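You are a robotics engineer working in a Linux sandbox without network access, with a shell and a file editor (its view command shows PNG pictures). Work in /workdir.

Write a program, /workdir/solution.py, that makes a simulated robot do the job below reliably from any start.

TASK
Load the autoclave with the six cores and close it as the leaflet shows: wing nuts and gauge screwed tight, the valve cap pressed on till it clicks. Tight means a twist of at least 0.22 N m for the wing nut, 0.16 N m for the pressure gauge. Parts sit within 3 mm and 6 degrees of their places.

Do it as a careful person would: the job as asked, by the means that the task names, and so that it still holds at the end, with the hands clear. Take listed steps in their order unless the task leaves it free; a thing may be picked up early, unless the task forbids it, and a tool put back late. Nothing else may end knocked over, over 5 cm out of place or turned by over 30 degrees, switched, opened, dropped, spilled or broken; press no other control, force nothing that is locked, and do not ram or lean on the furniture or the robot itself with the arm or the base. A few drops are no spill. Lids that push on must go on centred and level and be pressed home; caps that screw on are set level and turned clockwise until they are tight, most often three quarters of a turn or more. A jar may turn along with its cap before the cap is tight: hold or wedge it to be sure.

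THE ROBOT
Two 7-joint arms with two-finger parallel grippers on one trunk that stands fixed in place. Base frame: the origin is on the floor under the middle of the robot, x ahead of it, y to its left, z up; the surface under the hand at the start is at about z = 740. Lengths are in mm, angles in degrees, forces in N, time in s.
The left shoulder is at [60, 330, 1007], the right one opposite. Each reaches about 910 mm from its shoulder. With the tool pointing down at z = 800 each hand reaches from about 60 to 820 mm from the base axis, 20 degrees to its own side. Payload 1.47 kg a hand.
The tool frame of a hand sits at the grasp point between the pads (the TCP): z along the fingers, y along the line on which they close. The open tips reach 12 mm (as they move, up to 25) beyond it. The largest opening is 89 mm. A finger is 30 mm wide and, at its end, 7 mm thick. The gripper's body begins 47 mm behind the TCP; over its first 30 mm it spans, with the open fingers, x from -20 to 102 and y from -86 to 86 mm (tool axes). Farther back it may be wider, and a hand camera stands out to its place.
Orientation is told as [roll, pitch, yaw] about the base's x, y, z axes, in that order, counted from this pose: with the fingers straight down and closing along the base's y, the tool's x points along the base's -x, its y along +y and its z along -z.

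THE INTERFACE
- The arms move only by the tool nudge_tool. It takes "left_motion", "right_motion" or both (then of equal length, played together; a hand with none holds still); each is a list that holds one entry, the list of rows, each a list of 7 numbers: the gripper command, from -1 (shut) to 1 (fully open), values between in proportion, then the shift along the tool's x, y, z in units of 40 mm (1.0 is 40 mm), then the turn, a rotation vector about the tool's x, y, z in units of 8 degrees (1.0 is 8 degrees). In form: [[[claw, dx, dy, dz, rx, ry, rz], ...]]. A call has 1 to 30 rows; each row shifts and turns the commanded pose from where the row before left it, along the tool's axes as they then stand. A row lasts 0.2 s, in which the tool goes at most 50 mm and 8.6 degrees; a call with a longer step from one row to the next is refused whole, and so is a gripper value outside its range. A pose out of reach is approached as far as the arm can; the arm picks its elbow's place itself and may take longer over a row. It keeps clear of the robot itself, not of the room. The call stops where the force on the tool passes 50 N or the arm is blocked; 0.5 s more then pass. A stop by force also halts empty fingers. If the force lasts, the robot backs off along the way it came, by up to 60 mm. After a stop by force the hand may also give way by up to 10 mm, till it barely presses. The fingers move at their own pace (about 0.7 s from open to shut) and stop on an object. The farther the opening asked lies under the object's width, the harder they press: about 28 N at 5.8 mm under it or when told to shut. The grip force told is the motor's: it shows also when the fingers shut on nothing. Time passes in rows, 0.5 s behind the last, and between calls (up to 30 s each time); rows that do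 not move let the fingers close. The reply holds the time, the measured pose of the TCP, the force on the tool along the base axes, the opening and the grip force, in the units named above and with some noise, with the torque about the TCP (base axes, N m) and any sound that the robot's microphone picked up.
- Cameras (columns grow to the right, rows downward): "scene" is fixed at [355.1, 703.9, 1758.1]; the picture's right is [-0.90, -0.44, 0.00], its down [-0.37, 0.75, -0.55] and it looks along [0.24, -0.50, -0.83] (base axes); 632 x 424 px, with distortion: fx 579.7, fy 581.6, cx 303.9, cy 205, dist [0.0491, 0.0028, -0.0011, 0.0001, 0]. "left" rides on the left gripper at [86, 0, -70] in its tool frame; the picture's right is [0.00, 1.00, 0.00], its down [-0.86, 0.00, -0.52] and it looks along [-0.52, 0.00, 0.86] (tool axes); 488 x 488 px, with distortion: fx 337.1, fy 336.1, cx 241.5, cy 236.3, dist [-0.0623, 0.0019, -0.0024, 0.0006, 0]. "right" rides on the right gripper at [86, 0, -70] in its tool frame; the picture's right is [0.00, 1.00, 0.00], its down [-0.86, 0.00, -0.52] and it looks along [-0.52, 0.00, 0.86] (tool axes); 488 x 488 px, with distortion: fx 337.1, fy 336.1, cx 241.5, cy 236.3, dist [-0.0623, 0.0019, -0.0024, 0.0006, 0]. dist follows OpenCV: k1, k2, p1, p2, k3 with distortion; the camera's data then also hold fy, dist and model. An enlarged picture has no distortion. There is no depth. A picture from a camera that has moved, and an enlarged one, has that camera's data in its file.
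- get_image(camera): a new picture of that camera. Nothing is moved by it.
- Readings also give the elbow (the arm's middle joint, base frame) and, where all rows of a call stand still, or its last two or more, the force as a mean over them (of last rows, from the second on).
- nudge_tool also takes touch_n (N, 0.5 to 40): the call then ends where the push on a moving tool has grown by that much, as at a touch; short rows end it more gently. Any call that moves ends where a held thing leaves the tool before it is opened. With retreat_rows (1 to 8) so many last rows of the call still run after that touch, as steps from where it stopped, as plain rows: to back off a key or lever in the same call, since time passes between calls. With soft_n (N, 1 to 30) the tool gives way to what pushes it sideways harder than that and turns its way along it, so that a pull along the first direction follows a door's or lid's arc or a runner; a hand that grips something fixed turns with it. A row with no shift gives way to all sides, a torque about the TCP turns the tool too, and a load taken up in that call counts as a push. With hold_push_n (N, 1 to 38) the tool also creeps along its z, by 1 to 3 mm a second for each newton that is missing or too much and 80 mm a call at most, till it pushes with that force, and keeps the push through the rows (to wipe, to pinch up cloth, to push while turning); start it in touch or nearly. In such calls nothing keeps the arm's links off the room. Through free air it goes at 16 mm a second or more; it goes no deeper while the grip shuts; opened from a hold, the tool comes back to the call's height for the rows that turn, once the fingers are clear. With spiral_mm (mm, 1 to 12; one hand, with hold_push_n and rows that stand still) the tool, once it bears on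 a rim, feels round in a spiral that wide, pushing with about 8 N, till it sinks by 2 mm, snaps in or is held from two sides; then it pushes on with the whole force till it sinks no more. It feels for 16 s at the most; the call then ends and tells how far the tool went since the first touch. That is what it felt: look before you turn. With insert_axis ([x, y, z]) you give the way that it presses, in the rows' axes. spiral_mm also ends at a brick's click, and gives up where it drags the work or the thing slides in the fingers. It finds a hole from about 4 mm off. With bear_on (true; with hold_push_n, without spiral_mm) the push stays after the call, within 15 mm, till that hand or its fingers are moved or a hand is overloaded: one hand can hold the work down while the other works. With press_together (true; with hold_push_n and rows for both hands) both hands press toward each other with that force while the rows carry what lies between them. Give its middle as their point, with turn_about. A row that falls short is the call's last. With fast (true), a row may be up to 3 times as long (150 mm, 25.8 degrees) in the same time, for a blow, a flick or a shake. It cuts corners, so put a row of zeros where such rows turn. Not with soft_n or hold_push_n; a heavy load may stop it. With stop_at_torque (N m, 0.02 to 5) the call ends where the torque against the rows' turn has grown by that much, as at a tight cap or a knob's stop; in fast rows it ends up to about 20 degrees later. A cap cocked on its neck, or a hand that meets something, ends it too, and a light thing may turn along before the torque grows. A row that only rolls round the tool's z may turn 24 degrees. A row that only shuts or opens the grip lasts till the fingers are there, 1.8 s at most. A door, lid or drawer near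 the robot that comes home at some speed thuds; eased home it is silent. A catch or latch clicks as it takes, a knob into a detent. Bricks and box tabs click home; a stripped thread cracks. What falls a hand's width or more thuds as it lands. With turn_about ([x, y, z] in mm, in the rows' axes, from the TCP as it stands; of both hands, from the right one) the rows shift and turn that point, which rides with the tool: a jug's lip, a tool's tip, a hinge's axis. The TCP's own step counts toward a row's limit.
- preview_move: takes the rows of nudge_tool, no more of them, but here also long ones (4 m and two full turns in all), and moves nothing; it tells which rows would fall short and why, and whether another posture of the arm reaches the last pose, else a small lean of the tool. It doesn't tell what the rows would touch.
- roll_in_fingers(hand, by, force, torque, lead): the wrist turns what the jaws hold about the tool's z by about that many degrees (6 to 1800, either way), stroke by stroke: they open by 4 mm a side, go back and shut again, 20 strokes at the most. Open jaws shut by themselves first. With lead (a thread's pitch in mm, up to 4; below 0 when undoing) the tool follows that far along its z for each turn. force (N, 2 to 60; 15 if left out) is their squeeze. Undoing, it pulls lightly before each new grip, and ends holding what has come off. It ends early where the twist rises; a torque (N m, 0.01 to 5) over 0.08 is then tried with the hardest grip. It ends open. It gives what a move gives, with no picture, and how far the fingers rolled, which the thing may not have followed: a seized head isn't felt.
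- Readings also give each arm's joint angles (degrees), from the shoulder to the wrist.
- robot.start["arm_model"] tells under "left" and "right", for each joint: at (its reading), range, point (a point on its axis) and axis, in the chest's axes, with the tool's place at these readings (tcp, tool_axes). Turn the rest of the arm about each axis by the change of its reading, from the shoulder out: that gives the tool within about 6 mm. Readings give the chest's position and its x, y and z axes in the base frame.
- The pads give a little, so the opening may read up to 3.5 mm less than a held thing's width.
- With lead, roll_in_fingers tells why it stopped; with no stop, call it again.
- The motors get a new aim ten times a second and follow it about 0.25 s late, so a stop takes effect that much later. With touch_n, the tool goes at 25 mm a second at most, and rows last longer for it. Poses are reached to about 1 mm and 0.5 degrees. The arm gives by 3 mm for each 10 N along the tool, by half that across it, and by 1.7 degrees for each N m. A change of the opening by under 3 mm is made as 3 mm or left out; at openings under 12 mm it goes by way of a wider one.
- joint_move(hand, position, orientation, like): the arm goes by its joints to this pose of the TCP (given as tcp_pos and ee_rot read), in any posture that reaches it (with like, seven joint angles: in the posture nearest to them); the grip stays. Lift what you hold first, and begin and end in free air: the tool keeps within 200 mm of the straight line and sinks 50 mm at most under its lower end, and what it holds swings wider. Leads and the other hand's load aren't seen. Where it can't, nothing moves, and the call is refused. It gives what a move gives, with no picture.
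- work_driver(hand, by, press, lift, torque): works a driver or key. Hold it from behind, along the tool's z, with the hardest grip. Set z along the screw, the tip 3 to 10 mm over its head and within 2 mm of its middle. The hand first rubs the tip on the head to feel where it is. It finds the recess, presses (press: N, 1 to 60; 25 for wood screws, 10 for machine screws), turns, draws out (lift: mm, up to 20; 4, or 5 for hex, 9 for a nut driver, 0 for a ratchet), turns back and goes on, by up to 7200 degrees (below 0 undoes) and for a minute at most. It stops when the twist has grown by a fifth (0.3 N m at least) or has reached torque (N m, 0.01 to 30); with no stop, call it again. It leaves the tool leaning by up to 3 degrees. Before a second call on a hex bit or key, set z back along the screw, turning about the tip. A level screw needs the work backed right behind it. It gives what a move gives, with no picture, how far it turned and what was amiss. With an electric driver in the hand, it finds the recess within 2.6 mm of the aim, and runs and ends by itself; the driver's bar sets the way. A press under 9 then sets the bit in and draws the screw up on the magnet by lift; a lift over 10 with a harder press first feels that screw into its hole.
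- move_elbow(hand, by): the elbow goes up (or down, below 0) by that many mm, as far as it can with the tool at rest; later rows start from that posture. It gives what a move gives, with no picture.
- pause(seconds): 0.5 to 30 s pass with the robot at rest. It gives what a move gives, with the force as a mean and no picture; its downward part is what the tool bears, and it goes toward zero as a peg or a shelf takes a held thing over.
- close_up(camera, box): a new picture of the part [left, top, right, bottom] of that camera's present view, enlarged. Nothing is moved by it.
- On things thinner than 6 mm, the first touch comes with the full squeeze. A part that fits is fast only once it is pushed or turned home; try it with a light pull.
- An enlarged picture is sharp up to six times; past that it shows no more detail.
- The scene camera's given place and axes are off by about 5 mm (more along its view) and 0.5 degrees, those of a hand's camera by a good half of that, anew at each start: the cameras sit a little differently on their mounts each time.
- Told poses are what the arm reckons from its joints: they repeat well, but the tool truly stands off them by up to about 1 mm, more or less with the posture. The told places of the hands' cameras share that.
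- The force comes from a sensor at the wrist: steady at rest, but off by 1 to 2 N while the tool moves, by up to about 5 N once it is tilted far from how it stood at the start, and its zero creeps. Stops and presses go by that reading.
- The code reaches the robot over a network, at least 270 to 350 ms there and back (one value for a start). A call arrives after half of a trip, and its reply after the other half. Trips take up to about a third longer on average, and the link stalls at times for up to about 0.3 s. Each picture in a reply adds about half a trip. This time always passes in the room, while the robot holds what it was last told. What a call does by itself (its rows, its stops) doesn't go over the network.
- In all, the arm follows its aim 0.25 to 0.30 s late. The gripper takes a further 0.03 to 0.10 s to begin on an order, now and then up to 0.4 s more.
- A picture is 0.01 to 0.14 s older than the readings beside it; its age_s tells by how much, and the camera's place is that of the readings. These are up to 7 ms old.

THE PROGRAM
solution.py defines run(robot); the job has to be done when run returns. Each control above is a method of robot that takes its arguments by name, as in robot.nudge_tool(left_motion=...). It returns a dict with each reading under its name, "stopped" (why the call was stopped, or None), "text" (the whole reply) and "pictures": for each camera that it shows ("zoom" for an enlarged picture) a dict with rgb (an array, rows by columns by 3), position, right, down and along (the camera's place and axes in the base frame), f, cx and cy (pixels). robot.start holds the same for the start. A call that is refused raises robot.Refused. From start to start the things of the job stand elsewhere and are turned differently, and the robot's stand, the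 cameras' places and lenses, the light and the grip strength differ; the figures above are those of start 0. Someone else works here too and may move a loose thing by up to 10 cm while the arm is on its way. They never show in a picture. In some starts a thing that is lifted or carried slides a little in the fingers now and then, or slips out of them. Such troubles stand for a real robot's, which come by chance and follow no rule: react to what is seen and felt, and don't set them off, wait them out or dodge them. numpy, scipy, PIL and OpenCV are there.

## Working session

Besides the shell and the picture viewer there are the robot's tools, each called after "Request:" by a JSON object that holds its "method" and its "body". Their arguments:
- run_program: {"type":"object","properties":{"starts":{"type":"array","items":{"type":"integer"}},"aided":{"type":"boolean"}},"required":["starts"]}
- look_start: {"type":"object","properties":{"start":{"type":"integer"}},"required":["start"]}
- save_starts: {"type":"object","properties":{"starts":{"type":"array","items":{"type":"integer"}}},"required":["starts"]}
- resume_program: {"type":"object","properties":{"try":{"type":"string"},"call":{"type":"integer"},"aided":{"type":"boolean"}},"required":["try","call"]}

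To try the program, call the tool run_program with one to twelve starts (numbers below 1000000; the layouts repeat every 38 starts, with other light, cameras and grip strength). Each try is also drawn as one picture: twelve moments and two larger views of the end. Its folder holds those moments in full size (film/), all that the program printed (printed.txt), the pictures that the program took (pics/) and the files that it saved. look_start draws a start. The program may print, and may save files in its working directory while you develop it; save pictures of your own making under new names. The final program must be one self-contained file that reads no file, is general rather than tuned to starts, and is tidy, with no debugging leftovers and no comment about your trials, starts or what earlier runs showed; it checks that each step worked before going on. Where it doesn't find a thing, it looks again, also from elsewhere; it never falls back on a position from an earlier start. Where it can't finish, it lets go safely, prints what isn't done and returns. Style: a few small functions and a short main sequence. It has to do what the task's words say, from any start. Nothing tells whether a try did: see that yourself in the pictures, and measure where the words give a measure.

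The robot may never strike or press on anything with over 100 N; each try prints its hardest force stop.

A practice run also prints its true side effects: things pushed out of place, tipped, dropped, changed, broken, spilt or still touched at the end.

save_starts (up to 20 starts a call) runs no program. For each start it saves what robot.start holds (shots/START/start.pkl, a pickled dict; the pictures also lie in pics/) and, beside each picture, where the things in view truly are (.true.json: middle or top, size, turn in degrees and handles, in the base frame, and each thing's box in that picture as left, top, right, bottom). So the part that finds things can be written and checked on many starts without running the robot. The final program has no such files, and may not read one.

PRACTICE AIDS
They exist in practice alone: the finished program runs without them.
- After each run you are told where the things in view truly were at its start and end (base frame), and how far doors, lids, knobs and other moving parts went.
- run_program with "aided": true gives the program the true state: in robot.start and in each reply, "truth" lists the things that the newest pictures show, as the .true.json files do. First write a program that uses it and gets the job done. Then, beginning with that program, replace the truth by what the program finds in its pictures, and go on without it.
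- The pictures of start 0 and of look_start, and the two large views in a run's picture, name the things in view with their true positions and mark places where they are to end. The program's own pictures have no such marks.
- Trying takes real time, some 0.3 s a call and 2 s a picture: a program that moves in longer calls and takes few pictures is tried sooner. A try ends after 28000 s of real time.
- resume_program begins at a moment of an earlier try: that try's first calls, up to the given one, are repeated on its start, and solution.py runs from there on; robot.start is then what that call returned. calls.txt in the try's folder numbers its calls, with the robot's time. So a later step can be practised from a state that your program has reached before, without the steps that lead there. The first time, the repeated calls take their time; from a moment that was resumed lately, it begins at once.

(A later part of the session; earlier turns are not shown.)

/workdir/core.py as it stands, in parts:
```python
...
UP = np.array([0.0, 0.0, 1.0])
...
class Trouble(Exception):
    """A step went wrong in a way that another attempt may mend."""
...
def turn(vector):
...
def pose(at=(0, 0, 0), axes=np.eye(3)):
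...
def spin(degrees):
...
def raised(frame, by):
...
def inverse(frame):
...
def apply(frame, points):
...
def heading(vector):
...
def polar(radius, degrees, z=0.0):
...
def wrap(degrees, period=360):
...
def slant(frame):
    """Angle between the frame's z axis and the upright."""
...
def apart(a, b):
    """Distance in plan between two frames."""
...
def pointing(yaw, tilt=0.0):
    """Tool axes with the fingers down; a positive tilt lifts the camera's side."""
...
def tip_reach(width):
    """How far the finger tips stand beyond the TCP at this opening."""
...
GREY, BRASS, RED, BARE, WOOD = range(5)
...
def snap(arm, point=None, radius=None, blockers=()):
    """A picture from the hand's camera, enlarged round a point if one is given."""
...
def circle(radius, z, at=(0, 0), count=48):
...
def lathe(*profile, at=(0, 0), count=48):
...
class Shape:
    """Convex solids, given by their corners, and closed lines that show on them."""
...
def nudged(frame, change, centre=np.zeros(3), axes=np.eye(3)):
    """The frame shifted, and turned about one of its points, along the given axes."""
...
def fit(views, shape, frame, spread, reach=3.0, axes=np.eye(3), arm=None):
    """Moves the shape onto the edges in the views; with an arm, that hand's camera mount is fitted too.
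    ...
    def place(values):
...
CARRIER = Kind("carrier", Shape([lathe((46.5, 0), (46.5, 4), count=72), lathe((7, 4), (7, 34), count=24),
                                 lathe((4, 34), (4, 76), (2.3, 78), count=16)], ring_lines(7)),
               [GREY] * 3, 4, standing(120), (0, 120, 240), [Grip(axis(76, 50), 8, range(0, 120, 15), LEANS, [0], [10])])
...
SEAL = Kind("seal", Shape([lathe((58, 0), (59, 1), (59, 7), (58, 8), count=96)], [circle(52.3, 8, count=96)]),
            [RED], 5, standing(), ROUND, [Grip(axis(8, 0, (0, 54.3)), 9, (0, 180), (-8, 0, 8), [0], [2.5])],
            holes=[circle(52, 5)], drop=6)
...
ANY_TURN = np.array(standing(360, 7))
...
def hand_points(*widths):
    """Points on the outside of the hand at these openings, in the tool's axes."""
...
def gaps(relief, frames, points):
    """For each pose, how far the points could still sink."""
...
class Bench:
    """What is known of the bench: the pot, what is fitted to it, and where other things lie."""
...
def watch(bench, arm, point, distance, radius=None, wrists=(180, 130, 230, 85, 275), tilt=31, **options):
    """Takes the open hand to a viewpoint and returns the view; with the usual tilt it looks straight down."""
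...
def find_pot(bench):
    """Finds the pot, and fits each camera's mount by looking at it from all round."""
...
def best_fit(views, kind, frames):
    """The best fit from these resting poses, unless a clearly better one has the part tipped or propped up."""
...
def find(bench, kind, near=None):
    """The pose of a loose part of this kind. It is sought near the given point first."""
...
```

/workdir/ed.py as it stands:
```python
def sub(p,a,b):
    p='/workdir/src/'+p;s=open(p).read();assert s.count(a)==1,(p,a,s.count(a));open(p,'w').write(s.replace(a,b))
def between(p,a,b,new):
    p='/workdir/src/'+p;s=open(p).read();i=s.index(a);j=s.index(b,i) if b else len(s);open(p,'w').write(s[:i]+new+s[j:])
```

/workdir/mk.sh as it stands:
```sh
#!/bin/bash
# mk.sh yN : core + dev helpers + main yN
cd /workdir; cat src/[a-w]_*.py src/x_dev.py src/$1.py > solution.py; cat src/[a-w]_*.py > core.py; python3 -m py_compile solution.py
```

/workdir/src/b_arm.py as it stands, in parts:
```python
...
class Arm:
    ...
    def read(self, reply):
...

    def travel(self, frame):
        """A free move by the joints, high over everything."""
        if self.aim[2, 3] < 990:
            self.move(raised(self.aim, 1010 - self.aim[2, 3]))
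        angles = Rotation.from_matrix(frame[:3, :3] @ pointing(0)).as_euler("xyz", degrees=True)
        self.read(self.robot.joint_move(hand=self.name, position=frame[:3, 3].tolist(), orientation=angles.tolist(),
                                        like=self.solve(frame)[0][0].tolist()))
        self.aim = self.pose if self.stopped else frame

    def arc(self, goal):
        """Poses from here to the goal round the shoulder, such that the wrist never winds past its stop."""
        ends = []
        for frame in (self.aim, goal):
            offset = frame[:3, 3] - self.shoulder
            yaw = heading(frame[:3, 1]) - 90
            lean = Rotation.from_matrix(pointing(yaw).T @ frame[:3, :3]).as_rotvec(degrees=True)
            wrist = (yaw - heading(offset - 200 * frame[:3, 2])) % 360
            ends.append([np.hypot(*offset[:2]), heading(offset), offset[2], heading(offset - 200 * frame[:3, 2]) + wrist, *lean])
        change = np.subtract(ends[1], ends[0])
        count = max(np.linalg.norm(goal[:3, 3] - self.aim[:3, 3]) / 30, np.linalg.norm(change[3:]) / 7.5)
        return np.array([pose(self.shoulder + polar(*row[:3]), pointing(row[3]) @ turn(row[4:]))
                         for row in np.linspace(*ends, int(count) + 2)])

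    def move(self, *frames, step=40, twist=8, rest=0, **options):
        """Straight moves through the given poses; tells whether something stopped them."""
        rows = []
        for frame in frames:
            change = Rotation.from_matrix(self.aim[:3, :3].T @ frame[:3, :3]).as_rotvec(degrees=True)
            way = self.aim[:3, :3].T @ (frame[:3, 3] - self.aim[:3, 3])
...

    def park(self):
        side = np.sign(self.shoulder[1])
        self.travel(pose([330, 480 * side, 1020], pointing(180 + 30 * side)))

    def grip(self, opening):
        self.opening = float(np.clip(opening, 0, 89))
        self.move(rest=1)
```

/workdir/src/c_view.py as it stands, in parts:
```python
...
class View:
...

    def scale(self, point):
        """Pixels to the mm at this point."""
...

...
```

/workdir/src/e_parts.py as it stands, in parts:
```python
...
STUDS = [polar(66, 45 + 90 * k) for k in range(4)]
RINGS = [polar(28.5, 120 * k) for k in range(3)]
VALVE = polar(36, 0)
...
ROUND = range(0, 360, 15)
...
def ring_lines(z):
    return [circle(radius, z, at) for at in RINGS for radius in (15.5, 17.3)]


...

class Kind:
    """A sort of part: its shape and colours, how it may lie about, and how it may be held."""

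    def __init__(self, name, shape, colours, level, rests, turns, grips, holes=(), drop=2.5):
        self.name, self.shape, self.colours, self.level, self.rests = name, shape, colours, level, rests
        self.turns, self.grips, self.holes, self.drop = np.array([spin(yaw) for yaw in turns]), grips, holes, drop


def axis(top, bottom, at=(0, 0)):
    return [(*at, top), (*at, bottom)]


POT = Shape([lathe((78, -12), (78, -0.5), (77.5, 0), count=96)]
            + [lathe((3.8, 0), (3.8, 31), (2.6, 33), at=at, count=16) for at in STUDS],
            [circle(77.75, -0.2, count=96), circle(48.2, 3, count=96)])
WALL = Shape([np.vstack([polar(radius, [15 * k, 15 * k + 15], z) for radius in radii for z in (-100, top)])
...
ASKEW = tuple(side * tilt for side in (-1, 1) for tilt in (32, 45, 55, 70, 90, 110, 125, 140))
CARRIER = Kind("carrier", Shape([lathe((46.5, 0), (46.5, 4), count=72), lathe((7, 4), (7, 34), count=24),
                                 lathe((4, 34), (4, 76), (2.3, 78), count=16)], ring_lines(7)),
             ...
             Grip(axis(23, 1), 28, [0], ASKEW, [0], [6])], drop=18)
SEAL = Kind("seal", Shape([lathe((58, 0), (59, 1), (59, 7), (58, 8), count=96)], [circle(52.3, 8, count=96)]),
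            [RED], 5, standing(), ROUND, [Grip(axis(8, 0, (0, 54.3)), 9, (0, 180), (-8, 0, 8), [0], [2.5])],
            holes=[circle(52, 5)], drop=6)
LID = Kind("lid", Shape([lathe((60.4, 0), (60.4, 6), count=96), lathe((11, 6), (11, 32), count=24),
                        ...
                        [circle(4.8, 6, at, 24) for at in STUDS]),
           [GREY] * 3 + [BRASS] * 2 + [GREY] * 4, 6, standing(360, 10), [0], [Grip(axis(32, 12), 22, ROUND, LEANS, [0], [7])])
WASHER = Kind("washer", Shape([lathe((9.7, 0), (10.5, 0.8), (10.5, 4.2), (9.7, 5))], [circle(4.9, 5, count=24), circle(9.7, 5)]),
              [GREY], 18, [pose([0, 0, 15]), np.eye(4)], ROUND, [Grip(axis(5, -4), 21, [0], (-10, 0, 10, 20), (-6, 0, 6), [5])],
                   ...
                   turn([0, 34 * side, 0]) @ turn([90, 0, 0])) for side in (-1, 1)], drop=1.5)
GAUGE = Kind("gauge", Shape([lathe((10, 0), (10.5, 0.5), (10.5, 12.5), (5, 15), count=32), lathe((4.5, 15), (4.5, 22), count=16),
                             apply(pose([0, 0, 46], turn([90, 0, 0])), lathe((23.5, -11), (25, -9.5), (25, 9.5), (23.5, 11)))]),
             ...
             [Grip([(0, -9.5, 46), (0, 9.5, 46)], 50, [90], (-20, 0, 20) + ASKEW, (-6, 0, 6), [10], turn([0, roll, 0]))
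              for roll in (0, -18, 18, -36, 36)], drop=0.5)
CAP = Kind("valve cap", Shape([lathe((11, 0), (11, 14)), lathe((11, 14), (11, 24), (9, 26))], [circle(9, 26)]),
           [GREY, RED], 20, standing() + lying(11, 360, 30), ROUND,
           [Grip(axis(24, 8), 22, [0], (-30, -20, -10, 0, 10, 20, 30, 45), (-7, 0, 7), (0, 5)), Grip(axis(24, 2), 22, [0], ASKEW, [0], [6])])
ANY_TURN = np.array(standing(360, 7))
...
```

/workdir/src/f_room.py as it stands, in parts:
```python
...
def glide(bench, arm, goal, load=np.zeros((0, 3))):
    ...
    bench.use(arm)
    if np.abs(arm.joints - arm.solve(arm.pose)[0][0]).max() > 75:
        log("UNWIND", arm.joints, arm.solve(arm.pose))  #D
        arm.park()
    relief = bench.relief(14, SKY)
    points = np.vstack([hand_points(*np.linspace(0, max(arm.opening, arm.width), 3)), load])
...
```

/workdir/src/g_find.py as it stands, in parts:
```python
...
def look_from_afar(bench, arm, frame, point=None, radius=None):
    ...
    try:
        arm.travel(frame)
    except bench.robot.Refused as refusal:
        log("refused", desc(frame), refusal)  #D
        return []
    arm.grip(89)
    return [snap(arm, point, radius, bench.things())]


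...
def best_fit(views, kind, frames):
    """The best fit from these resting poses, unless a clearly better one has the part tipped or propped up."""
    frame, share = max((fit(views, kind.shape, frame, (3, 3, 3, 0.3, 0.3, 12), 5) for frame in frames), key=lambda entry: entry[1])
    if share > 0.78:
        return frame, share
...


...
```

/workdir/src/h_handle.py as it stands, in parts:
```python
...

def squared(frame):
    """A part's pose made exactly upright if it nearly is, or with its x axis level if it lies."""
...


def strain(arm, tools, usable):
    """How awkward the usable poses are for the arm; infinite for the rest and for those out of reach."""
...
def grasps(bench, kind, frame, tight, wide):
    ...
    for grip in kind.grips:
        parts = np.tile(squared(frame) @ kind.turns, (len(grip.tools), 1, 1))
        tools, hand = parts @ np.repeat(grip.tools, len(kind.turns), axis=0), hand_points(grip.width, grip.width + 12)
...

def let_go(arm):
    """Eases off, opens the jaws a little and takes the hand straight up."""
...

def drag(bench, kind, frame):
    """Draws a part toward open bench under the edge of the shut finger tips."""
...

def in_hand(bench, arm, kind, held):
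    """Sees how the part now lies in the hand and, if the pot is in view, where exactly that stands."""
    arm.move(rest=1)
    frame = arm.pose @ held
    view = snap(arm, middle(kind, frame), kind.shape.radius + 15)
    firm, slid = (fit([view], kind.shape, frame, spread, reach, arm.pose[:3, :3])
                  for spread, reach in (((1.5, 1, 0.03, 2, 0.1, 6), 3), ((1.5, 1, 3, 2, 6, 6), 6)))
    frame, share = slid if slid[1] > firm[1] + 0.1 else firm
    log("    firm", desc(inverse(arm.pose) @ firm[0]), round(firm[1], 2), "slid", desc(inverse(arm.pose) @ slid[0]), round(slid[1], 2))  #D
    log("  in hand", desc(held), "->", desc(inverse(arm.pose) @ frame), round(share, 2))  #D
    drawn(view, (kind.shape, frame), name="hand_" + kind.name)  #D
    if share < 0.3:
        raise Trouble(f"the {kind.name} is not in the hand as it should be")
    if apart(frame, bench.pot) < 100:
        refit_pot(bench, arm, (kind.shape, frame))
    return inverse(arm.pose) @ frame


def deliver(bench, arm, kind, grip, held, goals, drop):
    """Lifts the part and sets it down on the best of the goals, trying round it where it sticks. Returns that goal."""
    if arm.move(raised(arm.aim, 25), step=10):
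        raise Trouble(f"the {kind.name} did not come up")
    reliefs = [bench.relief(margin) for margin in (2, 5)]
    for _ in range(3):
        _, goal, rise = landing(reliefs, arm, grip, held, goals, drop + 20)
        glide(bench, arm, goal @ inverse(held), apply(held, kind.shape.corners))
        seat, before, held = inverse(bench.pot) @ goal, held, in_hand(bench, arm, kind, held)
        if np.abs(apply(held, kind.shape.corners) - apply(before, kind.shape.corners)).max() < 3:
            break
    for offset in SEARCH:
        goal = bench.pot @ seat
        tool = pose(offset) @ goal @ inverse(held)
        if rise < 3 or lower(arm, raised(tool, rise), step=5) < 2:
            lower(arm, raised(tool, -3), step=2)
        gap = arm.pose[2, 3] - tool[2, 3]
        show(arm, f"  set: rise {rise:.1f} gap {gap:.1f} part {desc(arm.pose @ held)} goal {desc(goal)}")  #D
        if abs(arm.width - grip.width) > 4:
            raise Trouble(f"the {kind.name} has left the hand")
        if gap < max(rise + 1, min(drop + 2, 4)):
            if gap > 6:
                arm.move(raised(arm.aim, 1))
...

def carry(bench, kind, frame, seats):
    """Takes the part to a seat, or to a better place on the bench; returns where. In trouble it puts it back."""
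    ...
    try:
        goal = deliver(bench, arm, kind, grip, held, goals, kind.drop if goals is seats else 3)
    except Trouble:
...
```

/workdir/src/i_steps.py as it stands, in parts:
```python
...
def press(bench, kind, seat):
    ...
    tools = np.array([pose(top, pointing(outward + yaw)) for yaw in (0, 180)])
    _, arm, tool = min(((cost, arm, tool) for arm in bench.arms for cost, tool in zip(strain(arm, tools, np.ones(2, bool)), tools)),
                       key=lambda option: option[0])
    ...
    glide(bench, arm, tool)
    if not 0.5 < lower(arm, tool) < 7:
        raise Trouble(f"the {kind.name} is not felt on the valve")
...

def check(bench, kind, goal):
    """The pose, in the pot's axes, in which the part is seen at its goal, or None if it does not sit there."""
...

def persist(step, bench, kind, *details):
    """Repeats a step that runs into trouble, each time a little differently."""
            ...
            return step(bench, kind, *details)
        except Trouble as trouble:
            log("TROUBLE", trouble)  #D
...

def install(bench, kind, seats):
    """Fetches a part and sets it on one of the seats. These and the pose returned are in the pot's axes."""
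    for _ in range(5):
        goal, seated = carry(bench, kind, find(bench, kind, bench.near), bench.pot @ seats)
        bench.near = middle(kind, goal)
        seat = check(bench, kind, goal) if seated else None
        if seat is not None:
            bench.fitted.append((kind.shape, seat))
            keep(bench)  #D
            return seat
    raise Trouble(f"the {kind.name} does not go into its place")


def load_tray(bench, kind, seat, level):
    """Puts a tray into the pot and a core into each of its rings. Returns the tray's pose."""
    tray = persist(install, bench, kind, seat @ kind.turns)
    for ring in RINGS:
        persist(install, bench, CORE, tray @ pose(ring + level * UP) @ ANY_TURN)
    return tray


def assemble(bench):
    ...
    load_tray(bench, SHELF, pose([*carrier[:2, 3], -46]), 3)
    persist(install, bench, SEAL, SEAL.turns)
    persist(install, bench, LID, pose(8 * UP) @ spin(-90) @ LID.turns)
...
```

```bash
cd /workdir; cp -r src src_run033; cat > e1.py <<'EOF'
from ed import *
# A. models
sub('e_parts.py','polar(28.5, 120 * k)','polar(28.1, 120 * k)')
sub('e_parts.py','return [circle(radius, z, at) for at in RINGS for radius in (15.5, 17.3)]',
    'return [circle(radius, z + rise, at) for at in RINGS for radius, rise in ((15, 3.2), (15.8, 3.9), (16.6, 3.9), (17.4, 3.2))]')
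sub('e_parts.py','''            + [lathe((3.8, 0), (3.8, 31), (2.6, 33), at=at, count=16) for at in STUDS],
            [circle(77.75, -0.2, count=96), circle(48.2, 3, count=96)])''',
'''            + [lathe((3.8, 0), (3.8, 32.2), (2.9, 33.4), at=at, count=16) for at in STUDS],
            [circle(77.75, -0.2, count=96), circle(48.2, 3, count=96)] + [circle(2.9, 33.4, at, 16) for at in STUDS])''')
between('e_parts.py','CARRIER = Kind','SEAL = Kind','''CARRIER = Kind("carrier", Shape([lathe((46.6, 0), (46.6, 4), count=72), lathe((7, 4), (7, 33.6), (6.5, 34.1), count=24),
                                 lathe((4, 34), (4, 76.6), (2.5, 78.1), count=16)], ring_lines(4) + [circle(2.5, 78.1, count=16)]),
               [GREY] * 3, 4, standing(120), (0, 120, 240), [Grip(axis(76, 50), 8, range(0, 120, 15), LEANS, [0], [10])])
SHELF = Kind("shelf", Shape([lathe((46.6, 0), (46.6, 3), count=72), lathe((7.5, 3), (7.5, 27.2), (7, 28), count=24)],
                            ring_lines(3) + [circle(4.7, 28, count=24)]),
             [BRASS] * 2, 3, standing(120), (0, 120, 240), [Grip(axis(28, 12), 15, range(0, 120, 15), LEANS, [0], [6])])
CORE = Kind("core", Shape([lathe((13, 0), (14.1, 1.1), (14.1, 22.9), (13, 24))], [circle(13.05, 24), circle(14.1, 22.9)]),
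            [GREY], 14, standing() + lying(14, 180, 30), ROUND,
            [Grip(axis(23.5, 11), 28, [0], (-16, -10, 0, 10, 16, 25), (-11, -6, 0, 6, 11), (0.5, 8)),
             Grip(axis(23, 19), 28, [0], (-10, -5, 0, 5, 10), (-11.5, -6, 6, 11.5), [1.5]),
             Grip(axis(23, 1), 28, [0], ASKEW, [0], [6])], drop=14, slack=1.8)
''')
sub('e_parts.py','holes=[circle(52, 5)], drop=6)','holes=[circle(52, 5)], drop=6, slack=6)')
sub('e_parts.py','[Grip(axis(32, 12), 22, ROUND, LEANS, [0], [7])])','[Grip(axis(32, 12), 22, ROUND, LEANS, [0], [7])], slack=4)')
between('e_parts.py','WASHER = Kind','GAUGE = Kind','''WASHER = Kind("washer", Shape([lathe((9.9, 0), (10.6, 0.7), (10.6, 4.3), (9.9, 5))],
                              [circle(4.45, 4.3, count=24), circle(5.15, 5, count=24), circle(9.9, 5), circle(10.6, 4.3)]),
              [GREY], 18, [pose([0, 0, 15]), np.eye(4)], ROUND, [Grip(axis(5, -4), 21, [0], (-10, 0, 10, 20), (-6, 0, 6), [5])],
              holes=[circle(4.3, 5)], drop=12, slack=12)
NUT = Kind("wing nut", Shape([lathe((7.4, 0), (8, 0.6), (8, 11.4), (7.4, 12), count=32)]
                             + [np.array([(side * x, y, z) for x, z in WING for y in (-2, 2)]) for side in (-1, 1)]),
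           [BRASS] * 3, 9, lying(8) + standing(180), (0, 180),
           [Grip(axis(18.8, 12), 37.8, [90], (-15, 0, 15) + ASKEW, (-11, -7, 0, 7, 11), (4, 9)),
            Grip([(-12, 0, 11), (12, 0, 11)], 22, (0, 180), LEANS[:-1], (-6, 0, 6), [6], turn([90, 0, 0]))], drop=1.5, slack=3.5)
''')
sub('e_parts.py','for roll in (0, -18, 18, -36, 36)], drop=0.5)','for roll in (0, -18, 18, -36, 36)], drop=0.5, slack=2.5)')
sub('e_parts.py','Grip(axis(24, 2), 22, [0], ASKEW, [0], [6])])','Grip(axis(24, 2), 22, [0], ASKEW, [0], [6])],\n           slack=4)')
between('e_parts.py','class Kind','def axis','''class Kind:
    """A sort of part: its shape and colours, how it may lie about, and how it may be held.

    The hand may have to let it go as much as drop over its seat; a touch less than slack over the seat means that it is in.
    """

    def __init__(self, name, shape, colours, level, rests, turns, grips, holes=(), drop=2.5, slack=3):
        self.name, self.shape, self.colours, self.level, self.rests = name, shape, colours, level, rests
        self.turns, self.round = np.array([spin(yaw) for yaw in turns]), turns is ROUND
        self.grips, self.holes, self.drop, self.slack = grips, holes, drop, slack


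''')
# G. arms
between('b_arm.py','    def travel','    def arc','''    def travel(self, frame):
        """A free move by the joints, high over everything; tells whether there was a way."""
        if self.aim[2, 3] < 990:
            self.move(raised(self.aim, 1010 - self.aim[2, 3]))
        angles = Rotation.from_matrix(frame[:3, :3] @ pointing(0)).as_euler("xyz", degrees=True)
        try:
            self.read(self.robot.joint_move(hand=self.name, position=frame[:3, 3].tolist(), orientation=angles.tolist(),
                                            like=self.solve(frame)[0][0].tolist()))
        except self.robot.Refused as refusal:  #D
            log("refused", desc(frame), self.joints, refusal)  #D
            return False  #D
        except self.robot.Refused:
            return False
        self.aim = self.pose if self.stopped else frame
        return not self.stopped

    def unwind(self):
        """Brings the arm back to an elbow-up posture, if it has left that."""
        if abs(self.joints[2]) > 50:
            before = self.joints  #D
            self.read(self.robot.move_elbow(hand=self.name, by=200))
            log("ELBOW", before, self.joints, self.pose[:3, 3] - self.aim[:3, 3], self.stopped)  #D
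            self.aim = self.pose
        if np.abs(self.joints - self.solve(self.pose)[0][0]).max() > 75:
            log("UNWIND", self.joints, self.solve(self.pose))  #D
            self.park()

''')
between('b_arm.py','    def park','    def grip','''    def park(self):
        """Takes the hand out to its own side, by way of another place if there is no straight way."""
        side = np.sign(self.shoulder[1])
        home = pose([330, 480 * side, 1020], pointing(180 + 30 * side))
        for x, yaw in ((450, 180), (450, 100), (450, 260), (600, 180)):
            if self.travel(home):
                return
            self.travel(pose([x, 330 * side, 1100], pointing(yaw)))
        self.move(*self.arc(home))

''')
sub('f_room.py','''    if np.abs(arm.joints - arm.solve(arm.pose)[0][0]).max() > 75:
        log("UNWIND", arm.joints, arm.solve(arm.pose))  #D
        arm.park()
''','''    arm.unwind()
''')
sub('g_find.py','''    try:
        arm.travel(frame)
    except bench.robot.Refused as refusal:
        log("refused", desc(frame), refusal)  #D
        return []
''','''    if not arm.travel(frame):
        return []
''')
# C. yaw restarts
sub('g_find.py','''    frame, share = max((fit(views, kind.shape, frame, (3, 3, 3, 0.3, 0.3, 12), 5) for frame in frames), key=lambda entry: entry[1])
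    if share > 0.78:''','''    def level(starts):
        return max((fit(views, kind.shape, start, (3, 3, 3, 0.3, 0.3, 12), 5) for start in starts), key=lambda entry: entry[1])

    frame, share = level(frames)
    if not kind.round:
        frame, share = level([nudged(frame, [0, 0, 0, 0, 0, by], kind.shape.middle) for by in (0, -4, 4, -8, 8)])
    if share > 0.78:''')
# F. squared
between('h_handle.py','def squared','def strain','''def squared(kind, frame):
    """A part's pose made exactly upright if it nearly is, or with its x axis level if it lies and that makes no odds."""
    roll = wrap(heading(frame[2]) + 90, 180)
    if slant(frame) < 5:
        return pose(frame[:3, 3]) @ spin(heading(frame[:3, 0]))
    if slant(frame) > 45 and (kind.round or abs(roll) < 9):
        return frame @ spin(roll)
    return frame


''')
sub('h_handle.py','squared(frame) @ kind.turns','squared(kind, frame) @ kind.turns')
between('h_handle.py','def let_go','def drag','''def steer(arm, tool):
    """Edges the hand closely over the pose; the arm sticks and slips round its aim."""
    for _ in range(8):
        log("    steer", arm.pose[:3, 3] - tool[:3, 3])  #D
        if apart(arm.pose, tool) < 0.35:
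            break
        arm.move(pose((tool - arm.pose)[:3, 3] * [0.6, 0.6, 0]) @ arm.aim, rest=1)


def let_go(arm):
    """Eases off if the hand bears on something, opens the jaws a little and takes the hand straight up."""
    if arm.stopped or arm.pose[2, 3] - arm.aim[2, 3] > 1:
        arm.move(raised(arm.aim, arm.pose[2, 3] - arm.aim[2, 3] + 0.5))
    arm.grip(max(arm.opening, arm.width + 5))
    arm.move(raised(arm.aim, 20), step=5)
    arm.move(raised(arm.aim, 50))


''')
between('h_handle.py','def in_hand','def carry','''def in_hand(bench, arm, kind, held):
    """Sees how the part now lies in the hand and, if the pot is in view, where exactly that stands."""
    arm.move(rest=1)
    start = arm.pose @ held
    view = snap(arm, middle(kind, start), kind.shape.radius + 15)
    firm, slid = (max((fit([view], kind.shape, start @ spin(by), spread, reach, arm.pose[:3, :3])
                       for by in ([0] if kind.round else (0, -5, 5, -12, 12))), key=lambda entry: entry[1])
                  for spread, reach in (((1.5, 1, 0.03, 2, 0.1, 6), 3), ((1.5, 1, 3, 2, 6, 6), 6)))
    frame, share = slid if slid[1] > firm[1] + 0.1 else firm
    if kind.round:
        frame = frame @ spin(-heading((inverse(start) @ frame)[:3, 0]))
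    log("    firm", desc(inverse(arm.pose) @ firm[0]), round(firm[1], 2), "slid", desc(inverse(arm.pose) @ slid[0]), round(slid[1], 2))  #D
    log("  in hand", desc(held), "->", desc(inverse(arm.pose) @ frame), round(share, 2))  #D
    drawn(view, (kind.shape, frame), name="hand_" + kind.name)  #D
    if share < 0.3 or arm.width < 3:
        raise Trouble(f"the {kind.name} is not in the hand as it should be")
    if apart(frame, bench.pot) < 100:
        refit_pot(bench, arm, (kind.shape, frame))
    return inverse(arm.pose) @ frame


def deliver(bench, arm, kind, grip, held, goals, drop, slack):
    """Lifts the part and sets it down on the best of the goals, trying round it where it sticks. Returns that goal."""
    if arm.move(raised(arm.aim, 25), step=10):
        raise Trouble(f"the {kind.name} did not come up")
    reliefs, seats = [bench.relief(margin) for margin in (2, 5)], inverse(bench.pot) @ goals
    for _ in range(3):
        _, goal, rise = landing(reliefs, arm, grip, held, bench.pot @ seats, drop + 20)
        glide(bench, arm, goal @ inverse(held), apply(held, kind.shape.corners))
        seat, before, held = inverse(bench.pot) @ goal, held, in_hand(bench, arm, kind, held)
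        if np.abs(apply(held, kind.shape.corners) - apply(before, kind.shape.corners)).max() < 3:
            break
    for offset in SEARCH:
        goal = bench.pot @ seat
        tool = pose(offset) @ goal @ inverse(held)
        if rise < 3 or lower(arm, raised(tool, rise), step=5) < 2:
            lower(arm, raised(tool, -3), step=2)
        gap = arm.pose[2, 3] - tool[2, 3]
        show(arm, f"  set: rise {rise:.1f} gap {gap:.1f} part {desc(arm.pose @ held)} goal {desc(goal)}")  #D
        if abs(arm.width - grip.width) > 4:
            raise Trouble(f"the {kind.name} has left the hand")
        if gap < max(1.3 * rise + 1, slack):
            if min(rise, gap) > 3:
                arm.move(raised(arm.aim, 1), rest=1)
                steer(arm, tool)
            return goal
        arm.move(raised(arm.aim, 5))
        held = in_hand(bench, arm, kind, held)
    raise Trouble(f"the {kind.name} does not go down")


''')
sub('h_handle.py','goals, kind.drop if goals is seats else 3)','goals, *((kind.drop, kind.slack) if goals is seats else (3, 4)))')
EOF
python3 e1.py; cat src/y11.py src/y10.py; cat t6.py; cat lg.sh; ls runs | tail -12
```

```text
def truth_near(robot,name,point):
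    c=[t for t in robot.last.get('truth',[]) if name in t['name']]
    t=min(c,key=lambda t:np.linalg.norm(np.array(t['centre'])[:2]-point[:2]),default=None)
    return t and (t['centre'],t['tilt'],t['yaw'],t['foot_top_z'])

def run(robot):
    robot=Counted(robot);bench=Bench(robot)
    find_pot(bench)
    tray=find(bench,CARRIER);arm=bench.working;log('mount',arm.name,arm.mount.tolist())
    for dist,wrist,tilt in ((150,180,31),(150,90,-15),(150,140,-15),(150,220,-15),(150,270,-15),(150,180,0),(150,110,10),(150,250,10)):
        v=watch(bench,arm,apply(tray,[0,0,6]),dist,55,(wrist,),tilt);f,s=fit([v],CARRIER.shape,tray,(2,2,2,.1,.1,3))
        log('calib',desc(f),s,truth_near(robot,'carrier',tray[:3,3]),desc(arm.pose))
    core=find(bench,CORE,tray[:3,3]+[-150,100,0])
    ring=min(RINGS,key=lambda r:np.linalg.norm(apply(tray,r)-arm.shoulder))
    out=heading(apply(tray,ring)-tray[:3,3]);bear=heading(tray[:3,3]-arm.shoulder)
    yaw=min((out,out+180),key=lambda y:abs(wrap(y-bear-180)))
    bench.use(arm)
    def over(p,y,depth): return pose([p[0],p[1],p[2]+24-depth+tip_reach(28)],pointing(y))
    first=True
    for drop,off in [(5,0),(5,1.5),(5,-1.5),(5,2),(5,-2),(5,2.5),(5,-2.5),(5,3),(5,-3),(10,1.5),(10,-1.5),(10,2),(10,-2),(10,2.5),(10,-2.5),(10,3),(10,-3),(5,4),(10,0)]:
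        arm.opening=36
        tool=over(core[:3,3],heading(core[:3,3]-arm.shoulder)+180 if first else yaw,4.5)
        if first: glide(bench,arm,tool)
        else: arm.move(raised(tool,15))
        lower(arm,tool);arm.grip(0);held=inverse(arm.pose)@pose(core[:3,3]);w=arm.width
        goal=over(apply(tray,ring+4*UP),yaw,4.5)
        arm.move(raised(arm.aim,25),step=10)
        if first: glide(bench,arm,goal,apply(held,CORE.shape.corners));first=False
        arm.move(raised(goal,20),rest=1)
        v=snap(arm,middle(CORE,arm.pose@held),35);f,s=fit([v],CORE.shape,arm.pose@held,(1.5,1,3,2,6,.01),4,arm.pose[:3,:3])
        log('hand w',w,desc(held),'->',desc(inverse(arm.pose)@f),s,'mid',middle(CORE,f),truth_near(robot,'concrete',f[:3,3]))
        held=inverse(arm.pose)@f
        target=apply(tray,ring+(4+drop)*UP)+off*goal[:3,1]
        tool=pose(target-(goal@held)[:3,3])@goal
        arm.move(tool,step=5);line_up(arm,tool,4);was=(arm.pose@held)[:3,3]-apply(tray,ring+4*UP)
        arm.grip(arm.width+5);arm.move(raised(arm.aim,20),step=5)
        arm.opening=89;arm.move(raised(arm.aim,35),rest=1)
        v=snap(arm,apply(tray,ring+15*UP),45)
        t=truth_near(robot,'concrete',apply(tray,ring))
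        core,s=max((fit([v],CORE.shape,pose(apply(tray,ring+z*UP)),(2,2,.3,6,6,.01),4) for z in (4,5.5,7)),key=lambda e:e[1])
        drawn(v,(CORE.shape,core),name='drop')
        log('DROP',drop,off,'was',was@goal[:3,:3],'seen',(core[:3,3]-apply(tray,ring+4*UP))@goal[:3,:3],round(slant(core),1),round(s,2),'truth',t,truth_near(robot,'carrier',tray[:3,3])[::2])
        core=pose(apply(core,[0,0,22])-22*UP)
        if t[1]>30: break


def run(robot):
    robot=Counted(robot);bench=Bench(robot)
    try:
        find_pot(bench)
        for near in (bench.pot[:3,3]+([108,54,0] if bench.pot[1,3]>0 else [-113,-23,0]),np.array([600,-350,740.])):
          try:
            f=find(bench,NUT,near);drag(bench,NUT,f);let_go(bench.working);find(bench,NUT,bench.working.pose[:3,3])
          except Trouble as t: log('TROUBLE',t);let_go(bench.working)
        survey(bench)
        carrier = load_tray(bench, CARRIER, pose(-80 * UP), 4)
    except Lost as e:
        log('LOST',e);print('LOST',e)
"""planner coverage with random poses: t6.py kind count"""
import sys,time,pickle,core
from core import *
LOGS=[]
core.log=lambda *a:LOGS.append(a)
def desc(T): return f"[{T[0,3]:.0f} {T[1,3]:.0f} {T[2,3]:.0f} sl{slant(T):.0f}@{heading(T[:3,2]):.0f} hx{heading(T[:3,0]):.0f}]"
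core.desc=desc
class Rb: start=pickle.load(open('shots/0/start.pkl','rb'));Refused=Exception
name,count=sys.argv[1],int(sys.argv[2]);rng=np.random.default_rng(int(sys.argv[3]) if len(sys.argv)>3 else 0)
def stage(name):
    F=[(CARRIER,pose(-80*UP))];k=rng.integers(3)
    if name=='carrier': return CARRIER,[],pose(-80*UP)@CARRIER.turns
    if name=='low': return CORE,F+[(CORE,pose(r-76*UP)) for r in RINGS[:k]],pose(RINGS[k]-76*UP)@ANY_TURN
    if name=='shelf': return SHELF,F,pose(-46*UP)@SHELF.turns
    F+=[(SHELF,pose(-46*UP))]
    if name=='high': return CORE,F+[(CORE,pose(r-43*UP)) for r in RINGS[:k]],pose(RINGS[k]-43*UP)@ANY_TURN
    if name=='seal': return SEAL,F,SEAL.turns
    F=[(SEAL,pose())]
    if name=='lid': return LID,F,pose(8*UP)@spin(-90)@LID.turns
    F+=[(LID,pose(8*UP)@spin(-90))];k=rng.integers(4)
    F+=[(WASHER,pose(s+14*UP)) for s in STUDS]
    if name=='nut': return NUT,F+[(NUT,pose(s+19*UP)@spin(rng.uniform(0,180))) for s in STUDS[:k]],pose(STUDS[k]+26.5*UP)@ANY_TURN
    F+=[(NUT,pose(s+19*UP)@spin(rng.uniform(0,180))) for s in STUDS]
    if name=='gauge': return GAUGE,F,pose(44.5*UP)@ANY_TURN
    F+=[(GAUGE,pose(40*UP)@spin(rng.uniform(0,180)))]
    return CAP,F,pose(polar(36,-90,20.5))@ANY_TURN
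for i in range(count):
    b=Bench(Rb);b.ground[:]=TABLE;b.pot=pose([rng.choice([497,547,597,647]),rng.choice([-91,-41,9,59,109]),840])
    kind,F,seats=stage(name);b.fitted=[(k.shape,f) for k,f in F];side=1 if name in('carrier','low','high','shelf','seal') else -1
    R=cv2.distanceTransform(np.uint8(heights(b.things())==TABLE),cv2.DIST_L2,5)
    while True:
        p=np.array([b.pot[0,3]+rng.uniform(-215,230),b.pot[1,3]+side*rng.uniform(-90,480),TABLE])
        if under(R,p)>kind.shape.radius*(.8 if kind.shape.radius>40 else 1)+4 and np.linalg.norm((p-b.nearest(p).shoulder)[:2])<860: break
    rest=(lying(8)[0] if kind is NUT else lying(11)[0] if kind is GAUGE else np.eye(4));rest=spin(rng.uniform(0,360))@rest
    fr=pose([*(p-apply(rest,kind.shape.middle))[:2],TABLE])@rest;t=time.time();out=[]
    for hop in range(6):
        ch=plan(b,kind,fr,S:=b.pot@seats)
        if ch is None:
            core.glide=lambda *a:None;core.lower=lambda *a:9
            drag(b,kind,fr);L=LOGS[-1];out.append('RAKE %s %s'%(L[2],L[3][0]))
            if not np.isfinite(L[2]): out.append('FAIL');break
            a,c=np.zeros(3),L[5];fr=pose((c-a)*.75)@spin(0)@fr;out[-1]+=f' {c-a} {L[4]}';continue
        arm,grip,tool,part,goals=ch
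        c,goal,rise=landing([b.relief(m) for m in (2,5)],arm,grip,inverse(tool)@part,goals,kind.drop if goals is S else 3)
        h=inverse(part)@tool
        out.append(f"{arm.name[0]} g{kind.grips.index(grip)} c{LOGS[-1][4]:.1f} t{180-slant(tool):.0f}/{180-slant(goal@h):.0f} r{rise:.0f}"+(f" d{24-apply(h,[0,0,tip_reach(28)])[2]:.0f}" if kind is CORE else ""))
        if goals is S: break
        fr=goal
    else: out.append('LOOP')
    print(b.pot[:2,3],p[:2].round(),round(np.linalg.norm((p-b.nearest(p).shoulder)[:2])),' | '.join(out),f'{time.time()-t:.0f}s',flush=True)
#!/bin/bash
# lg.sh run [grep -v pattern] : compact log
sed -e 's/clock: //' -e 's/stopped in row [0-9]* ([a-z]* hand): //' -e 's/; the commanded pose is now the measured one//' -e 's/the torque grew by the amount asked/TORQUE/' /workdir/runs/$1/log.txt | grep -v -E "${2:-^$}" | cut -c1-${3:-220}
029_start1
029_start11
030_start3
030_start4
031_start4
031_start5
032_start12
032_start7
033_start10
033_start8
034_start0
034_start8
```

```bash
cd /workdir; cat > e2.py <<'EOF'
from ed import *
sub('c_view.py','''    def scale(self, point):''','''    def rebase(self, frame):
        """From now on the view is reckoned in the axes of this frame."""
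        self.told = inverse(frame) @ self.told
        self.blockers = [(shape, inverse(frame) @ where) for shape, where in self.blockers]

    def scale(self, point):''')
sub('h_handle.py','''def drag(bench''','''def tips_over(bench, tools, usable):
    """Takes a shut hand to just above the easiest of the usable poses; returns the arm and that pose."""
    costs = np.array([strain(arm, tools, usable) + 0.3 * (arm is not bench.working) for arm in bench.arms])
    if not np.isfinite(costs.min()):
        raise Trouble("no hand gets there")
    side, index = np.unravel_index(costs.argmin(), costs.shape)
    bench.arms[side].opening = 0
    glide(bench, bench.arms[side], tools[index])
    return bench.arms[side], tools[index]


def coax(bench, frame, goal):
    """Slides a core that rides on the rim of its ring into the ring, under the shut finger tips."""
    way = (goal - frame)[:3, 3] * [1, 1, 0]
    top = apply(frame, [0, 0, 24]) - 4 * way / np.linalg.norm(way)
    tools = np.array([pose(top, pointing(yaw)) @ pose([shift, 0, -tip_reach(0)]) for yaw in range(0, 360, 15) for shift in (-8, 0, 8)])
    arm, tool = tips_over(bench, tools, gaps(bench.relief(3), tools, hand_points(0)) > 1)
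    if lower(arm, raised(tool, -3), step=2) > 1:
        show(arm, f"  coax on it, expected {tool[2, 3]:.1f} way {way}")  #D
        arm.move(raised(arm.aim, -0.5), pose(way - UP) @ arm.aim, step=1, rest=1)
        show(arm, "  coaxed")  #D
    arm.move(raised(arm.aim, 20), raised(arm.aim, 70), step=10)


def drag(bench''')
between('i_steps.py','    _, arm, tool = min(((cost','    if not 0.5 <','''    arm, tool = tips_over(bench, tools, np.ones(2, bool))
    arm.heard = heard
''')
between('i_steps.py','def check','def persist','''def check(bench, kind, seat):
    """Looks at a seat from two sides; returns the pose of the part on it, or None. Both are in the pot's axes."""
    views, radius = [], kind.shape.radius + (55 if kind is CORE else 15)
    for leans in ((16, 26, 8), (-14, -7, 0)):
        goal = bench.pot @ seat
        views.append(watch(bench, bench.working, middle(kind, goal), 230, radius, (180, 130, 230, 100, 260), leans=leans))
        refit_pot(bench, bench.working, (kind.shape, goal))
        views[-1].rebase(bench.pot)
    frame, share = best_fit(views, kind, list(seat @ np.array(standing(180) if kind in THREADS else standing())))
    log("  check", kind.name, desc(frame), "seat", desc(seat), round(share, 2))  #D
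    for view in views: drawn(view, (kind.shape, frame), name=f"check{views.index(view)}_" + kind.name)  #D
    if share < 0.45 or frame[2, 3] < seat[2, 3] - 3:
        return None
    if kind is CORE:
        refit_tray(bench, views, frame)
    return frame


def refit_tray(bench, views, core):
    """Follows the tray that was put in last, which a core may have nudged."""
    shape, seat = [entry for entry in bench.fitted if entry[0] is not CORE.shape][-1]
    for view in views:
        view.blockers = [entry for entry in view.blockers if entry[0] is not shape] + [(CORE.shape, core)]
    frame, share = fit(views, shape, seat, (1, 1, 0.03, 0.05, 0.05, 2), 2)
    log("  tray", desc(seat), "->", desc(frame), round(share, 2), "core in tray", apply(inverse(frame), core[:3, 3]))  #D
    if share > 0.4:
        seat[:] = frame


def sits(frame, seats):
    """Whether a part in this pose is in its place."""
    askew = np.abs(wrap(heading(frame[:3, 0]) - heading(seats[:, :3, 0].T))).min()
    return apart(frame, seats[0]) < 2.8 and frame[2, 3] - seats[0, 2, 3] < 3 and slant(frame) < 5.5 and askew < 4


''')
between('i_steps.py','def install','def load_tray','''def install(bench, kind, seats):
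    """Fetches a part and sets it on one of the seats. These and the pose returned are in the pot's axes."""
    frame = check(bench, kind, seats[0]) if bench.doubt else None
    for _ in range(6):
        placed = True
        if frame is not None and sits(frame, seats):
            seat = pose([*frame[:2, 3], seats[0, 2, 3]]) @ spin(heading(frame[:3, 0]))
            bench.fitted.append((kind.shape, seat))
            keep(bench)  #D
            return seat
        if frame is not None and kind is CORE and slant(frame) < 25:
            coax(bench, bench.pot @ frame, bench.pot @ seats[0])
        else:
            frame = find(bench, kind, bench.near) if frame is None else bench.pot @ frame
            goal, placed = carry(bench, kind, frame, bench.pot @ seats)
            bench.near = middle(kind, goal)
        frame = check(bench, kind, seats[0]) if placed else None
    raise Trouble(f"the {kind.name} does not go into its place")


''')
sub('i_steps.py','SEAL, SEAL.turns)','SEAL, ANY_TURN)')
sub('i_steps.py','except Trouble as trouble:','except (Trouble, bench.robot.Refused) as trouble:')
EOF
python3 e2.py
cat > src/y12.py <<'EOF'


def run(robot):
    """cores dropped off centre on purpose; empty seats are checked too"""
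    global steer
    robot=Counted(robot);bench=Bench(robot);plain=steer;off=[np.zeros(3)]
    def skewed(arm,tool): plain(arm,pose(off[0])@tool)
    steer=skewed
    try:
        find_pot(bench)
        log('EMPTY',check(bench,CARRIER,pose(-80*UP)))
        tray=persist(install,bench,CARRIER,pose(-80*UP)@CARRIER.turns)
        for ring,o in zip(RINGS,(polar(2.6,100),polar(3.2,-60),polar(3.0,240))):
            off[0]=o
            log('EMPTY',check(bench,CORE,tray@pose(ring+4*UP)))
            persist(install,bench,CORE,tray@pose(ring+4*UP)@ANY_TURN)
            truths(robot,'concrete','carrier')
    except Lost as e:
        log('LOST',e);print('LOST',e)
EOF
./mk.sh y12; for k in low high; do python3 t6.py $k 10; done; python3 t6.py nut 25
```

```text
[647.  59.] [450. -22.] 498 r g1 c4.3 t10/10 r13 d6 1s
[547.  59.] [602. 385.] 545 l g1 c4.2 t10/10 r12 d6 1s
[597. 109.] [383. 508.] 369 l g1 c3.7 t10/10 r12 d6 1s
[647.  59.] [510. 461.] 469 l g1 c4.2 t10/10 r12 d6 1s
[497. -41.] [295. -60.] 358 r g1 c4.3 t10/10 r13 d6 1s
[547.   9.] [606. 138.] 579 r g1 c4.3 t10/10 r13 d6 1s
[647. 109.] [721. 411.] 667 l g1 c4.6 t10/10 r13 d6 1s
[597. 109.] [703. 318.] 643 l g1 c3.7 t10/10 r12 d6 1s
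[547.   9.] [748. 123.] 718 l g1 c4.2 t10/10 r12 d6 1s
[647. -41.] [606. 376.] 548 l g1 c3.7 t10/10 r12 d6 1s
[647.  59.] [450. -22.] 498 l g0 c0.7 t0/0 r-2 d15 1s
[547.  59.] [602. 385.] 545 l g1 c1.2 t5/5 r-3 d5 1s
[597. 109.] [383. 508.] 369 l g0 c0.1 t10/10 r-3 d17 1s
[647.  59.] [510. 461.] 469 l g1 c1.1 t0/0 r-3 d4 1s
[497. -41.] [295. -60.] 358 l g0 c0.7 t0/0 r-2 d15 1s
[547.   9.] [606. 138.] 579 l g0 c0.7 t0/0 r-2 d15 1s
[647. 109.] [721. 411.] 667 l g0 c0.7 t0/0 r-2 d15 1s
[597. 109.] [703. 318.] 643 l g0 c0.0 t0/0 r-3 d15 1s
[547.   9.] [748. 123.] 718 l g1 c1.1 t0/0 r-3 d4 1s
[647. -41.] [606. 376.] 548 l g0 c0.0 t0/0 r-3 d15 1s
[647.  59.] [ 439. -315.] 380 r g0 c1.2 t35/55 r-3 1s
[597.  59.] [745. 147.] 709 l g0 c0.0 t0/0 r-3 | l g0 c1.8 t35/55 r-3 1s
[597. -91.] [ 437. -383.] 381 l g0 c1.5 t35/55 r-3 1s
[547.  59.] [ 768. -242.] 714 r g0 c1.2 t35/55 r-3 1s
[647.  59.] [ 753. -150.] 716 r g0 c-0.0 t0/0 r-3 | r g0 c1.2 t35/55 r-3 1s
[547.   9.] [ 475. -240.] 425 r g0 c1.2 t35/55 r-3 1s
[647. -41.] [ 803. -400.] 746 r g0 c1.6 t20/20 r-1 | r g0 c1.8 t35/55 r-3 1s
[647. 109.] [ 632. -255.] 577 r g0 c0.0 t0/0 r-3 | r g0 c1.2 t35/55 r-3 2s
[647. -91.] [ 472. -332.] 412 r g0 c1.2 t35/55 r-3 0s
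[647.  59.] [851. -59.] 836 RAKE 6.92 r [-37.5        -64.95190528   0.        ] [842 -53 784 sl135@-20 hx-20] | r g1 c1.7 t20/20 r-1 | r g0 c1.4 t45/45 r-3 2s
[597.  59.] [ 571. -205.] 527 r g0 c1.2 t35/55 r-3 1s
[597. 109.] [ 603. -103.] 589 l g0 c1.2 t35/55 r-3 1s
[497.   9.] [ 333. -317.] 274 r g0 c1.6 t35/55 r-3 1s
[597. 109.] [ 766. -360.] 707 r g0 c1.2 t35/55 r-3 1s
[547. -91.] [ 435. -458.] 397 r g0 c1.2 t35/55 r-3 0s
[647. -41.] [ 450. -368.] 392 r g0 c1.6 t35/55 r-3 0s
[597. -91.] [ 610. -531.] 586 r g0 c1.2 t35/55 r-3 1s
[547. 109.] [485. -46.] 511 l g0 c1.2 t35/55 r-3 1s
[497.   9.] [337. -65.] 384 r g0 c1.2 t35/55 r-3 1s
[647.   9.] [ 796. -258.] 740 r g0 c1.2 t35/55 r-3 0s
[597. -41.] [ 447. -183.] 414 l g0 c1.2 t35/55 r-3 1s
[647. -91.] [ 745. -539.] 716 r g0 c0.2 t0/0 r-3 | r g0 c1.8 t35/55 r-3 1s
[497. 109.] [451. -46.] 484 l g0 c-0.0 t0/0 r-3 | r g0 c1.2 t35/55 r-3 2s
[547. 109.] [724. -92.] 706 r g0 c0.0 t0/0 r-3 | r g0 c1.2 t35/55 r-3 1s
[597. 109.] [ 774. -264.] 717 r g0 c1.2 t58/32 r-3 1s
```

```bash
cd /workdir; python3 - <<'EOF'
from ed import *
sub('e_parts.py','Grip(axis(23, 19), 28, [0], (-10, -5, 0, 5, 10), (-11.5, -6, 6, 11.5), [1.5])','Grip(axis(23.5, 16.5), 28, [0], (-10, -5, 0, 5, 10), (-11.5, -6, 6, 11.5), [0.5])')
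EOF
./mk.sh y12; python3 t6.py low 5; python3 t6.py high 5
```

```text
[647.  59.] [450. -22.] 498 r g1 c4.6 t10/10 r13 d6 1s
[547.  59.] [602. 385.] 545 l g1 c4.5 t10/10 r12 d6 1s
[597. 109.] [383. 508.] 369 l g1 c4.0 t10/10 r12 d6 1s
[647.  59.] [510. 461.] 469 l g1 c4.5 t10/10 r12 d6 1s
[497. -41.] [295. -60.] 358 r g1 c4.6 t10/10 r13 d6 1s
[647.  59.] [450. -22.] 498 l g0 c0.7 t0/0 r-2 d15 1s
[547.  59.] [602. 385.] 545 l g0 c1.4 t0/0 r-3 d7 1s
[597. 109.] [383. 508.] 369 l g0 c0.1 t10/10 r-3 d17 1s
[647.  59.] [510. 461.] 469 l g0 c1.4 t0/0 r-3 d7 1s
[497. -41.] [295. -60.] 358 l g0 c0.7 t0/0 r-2 d15 1s
```

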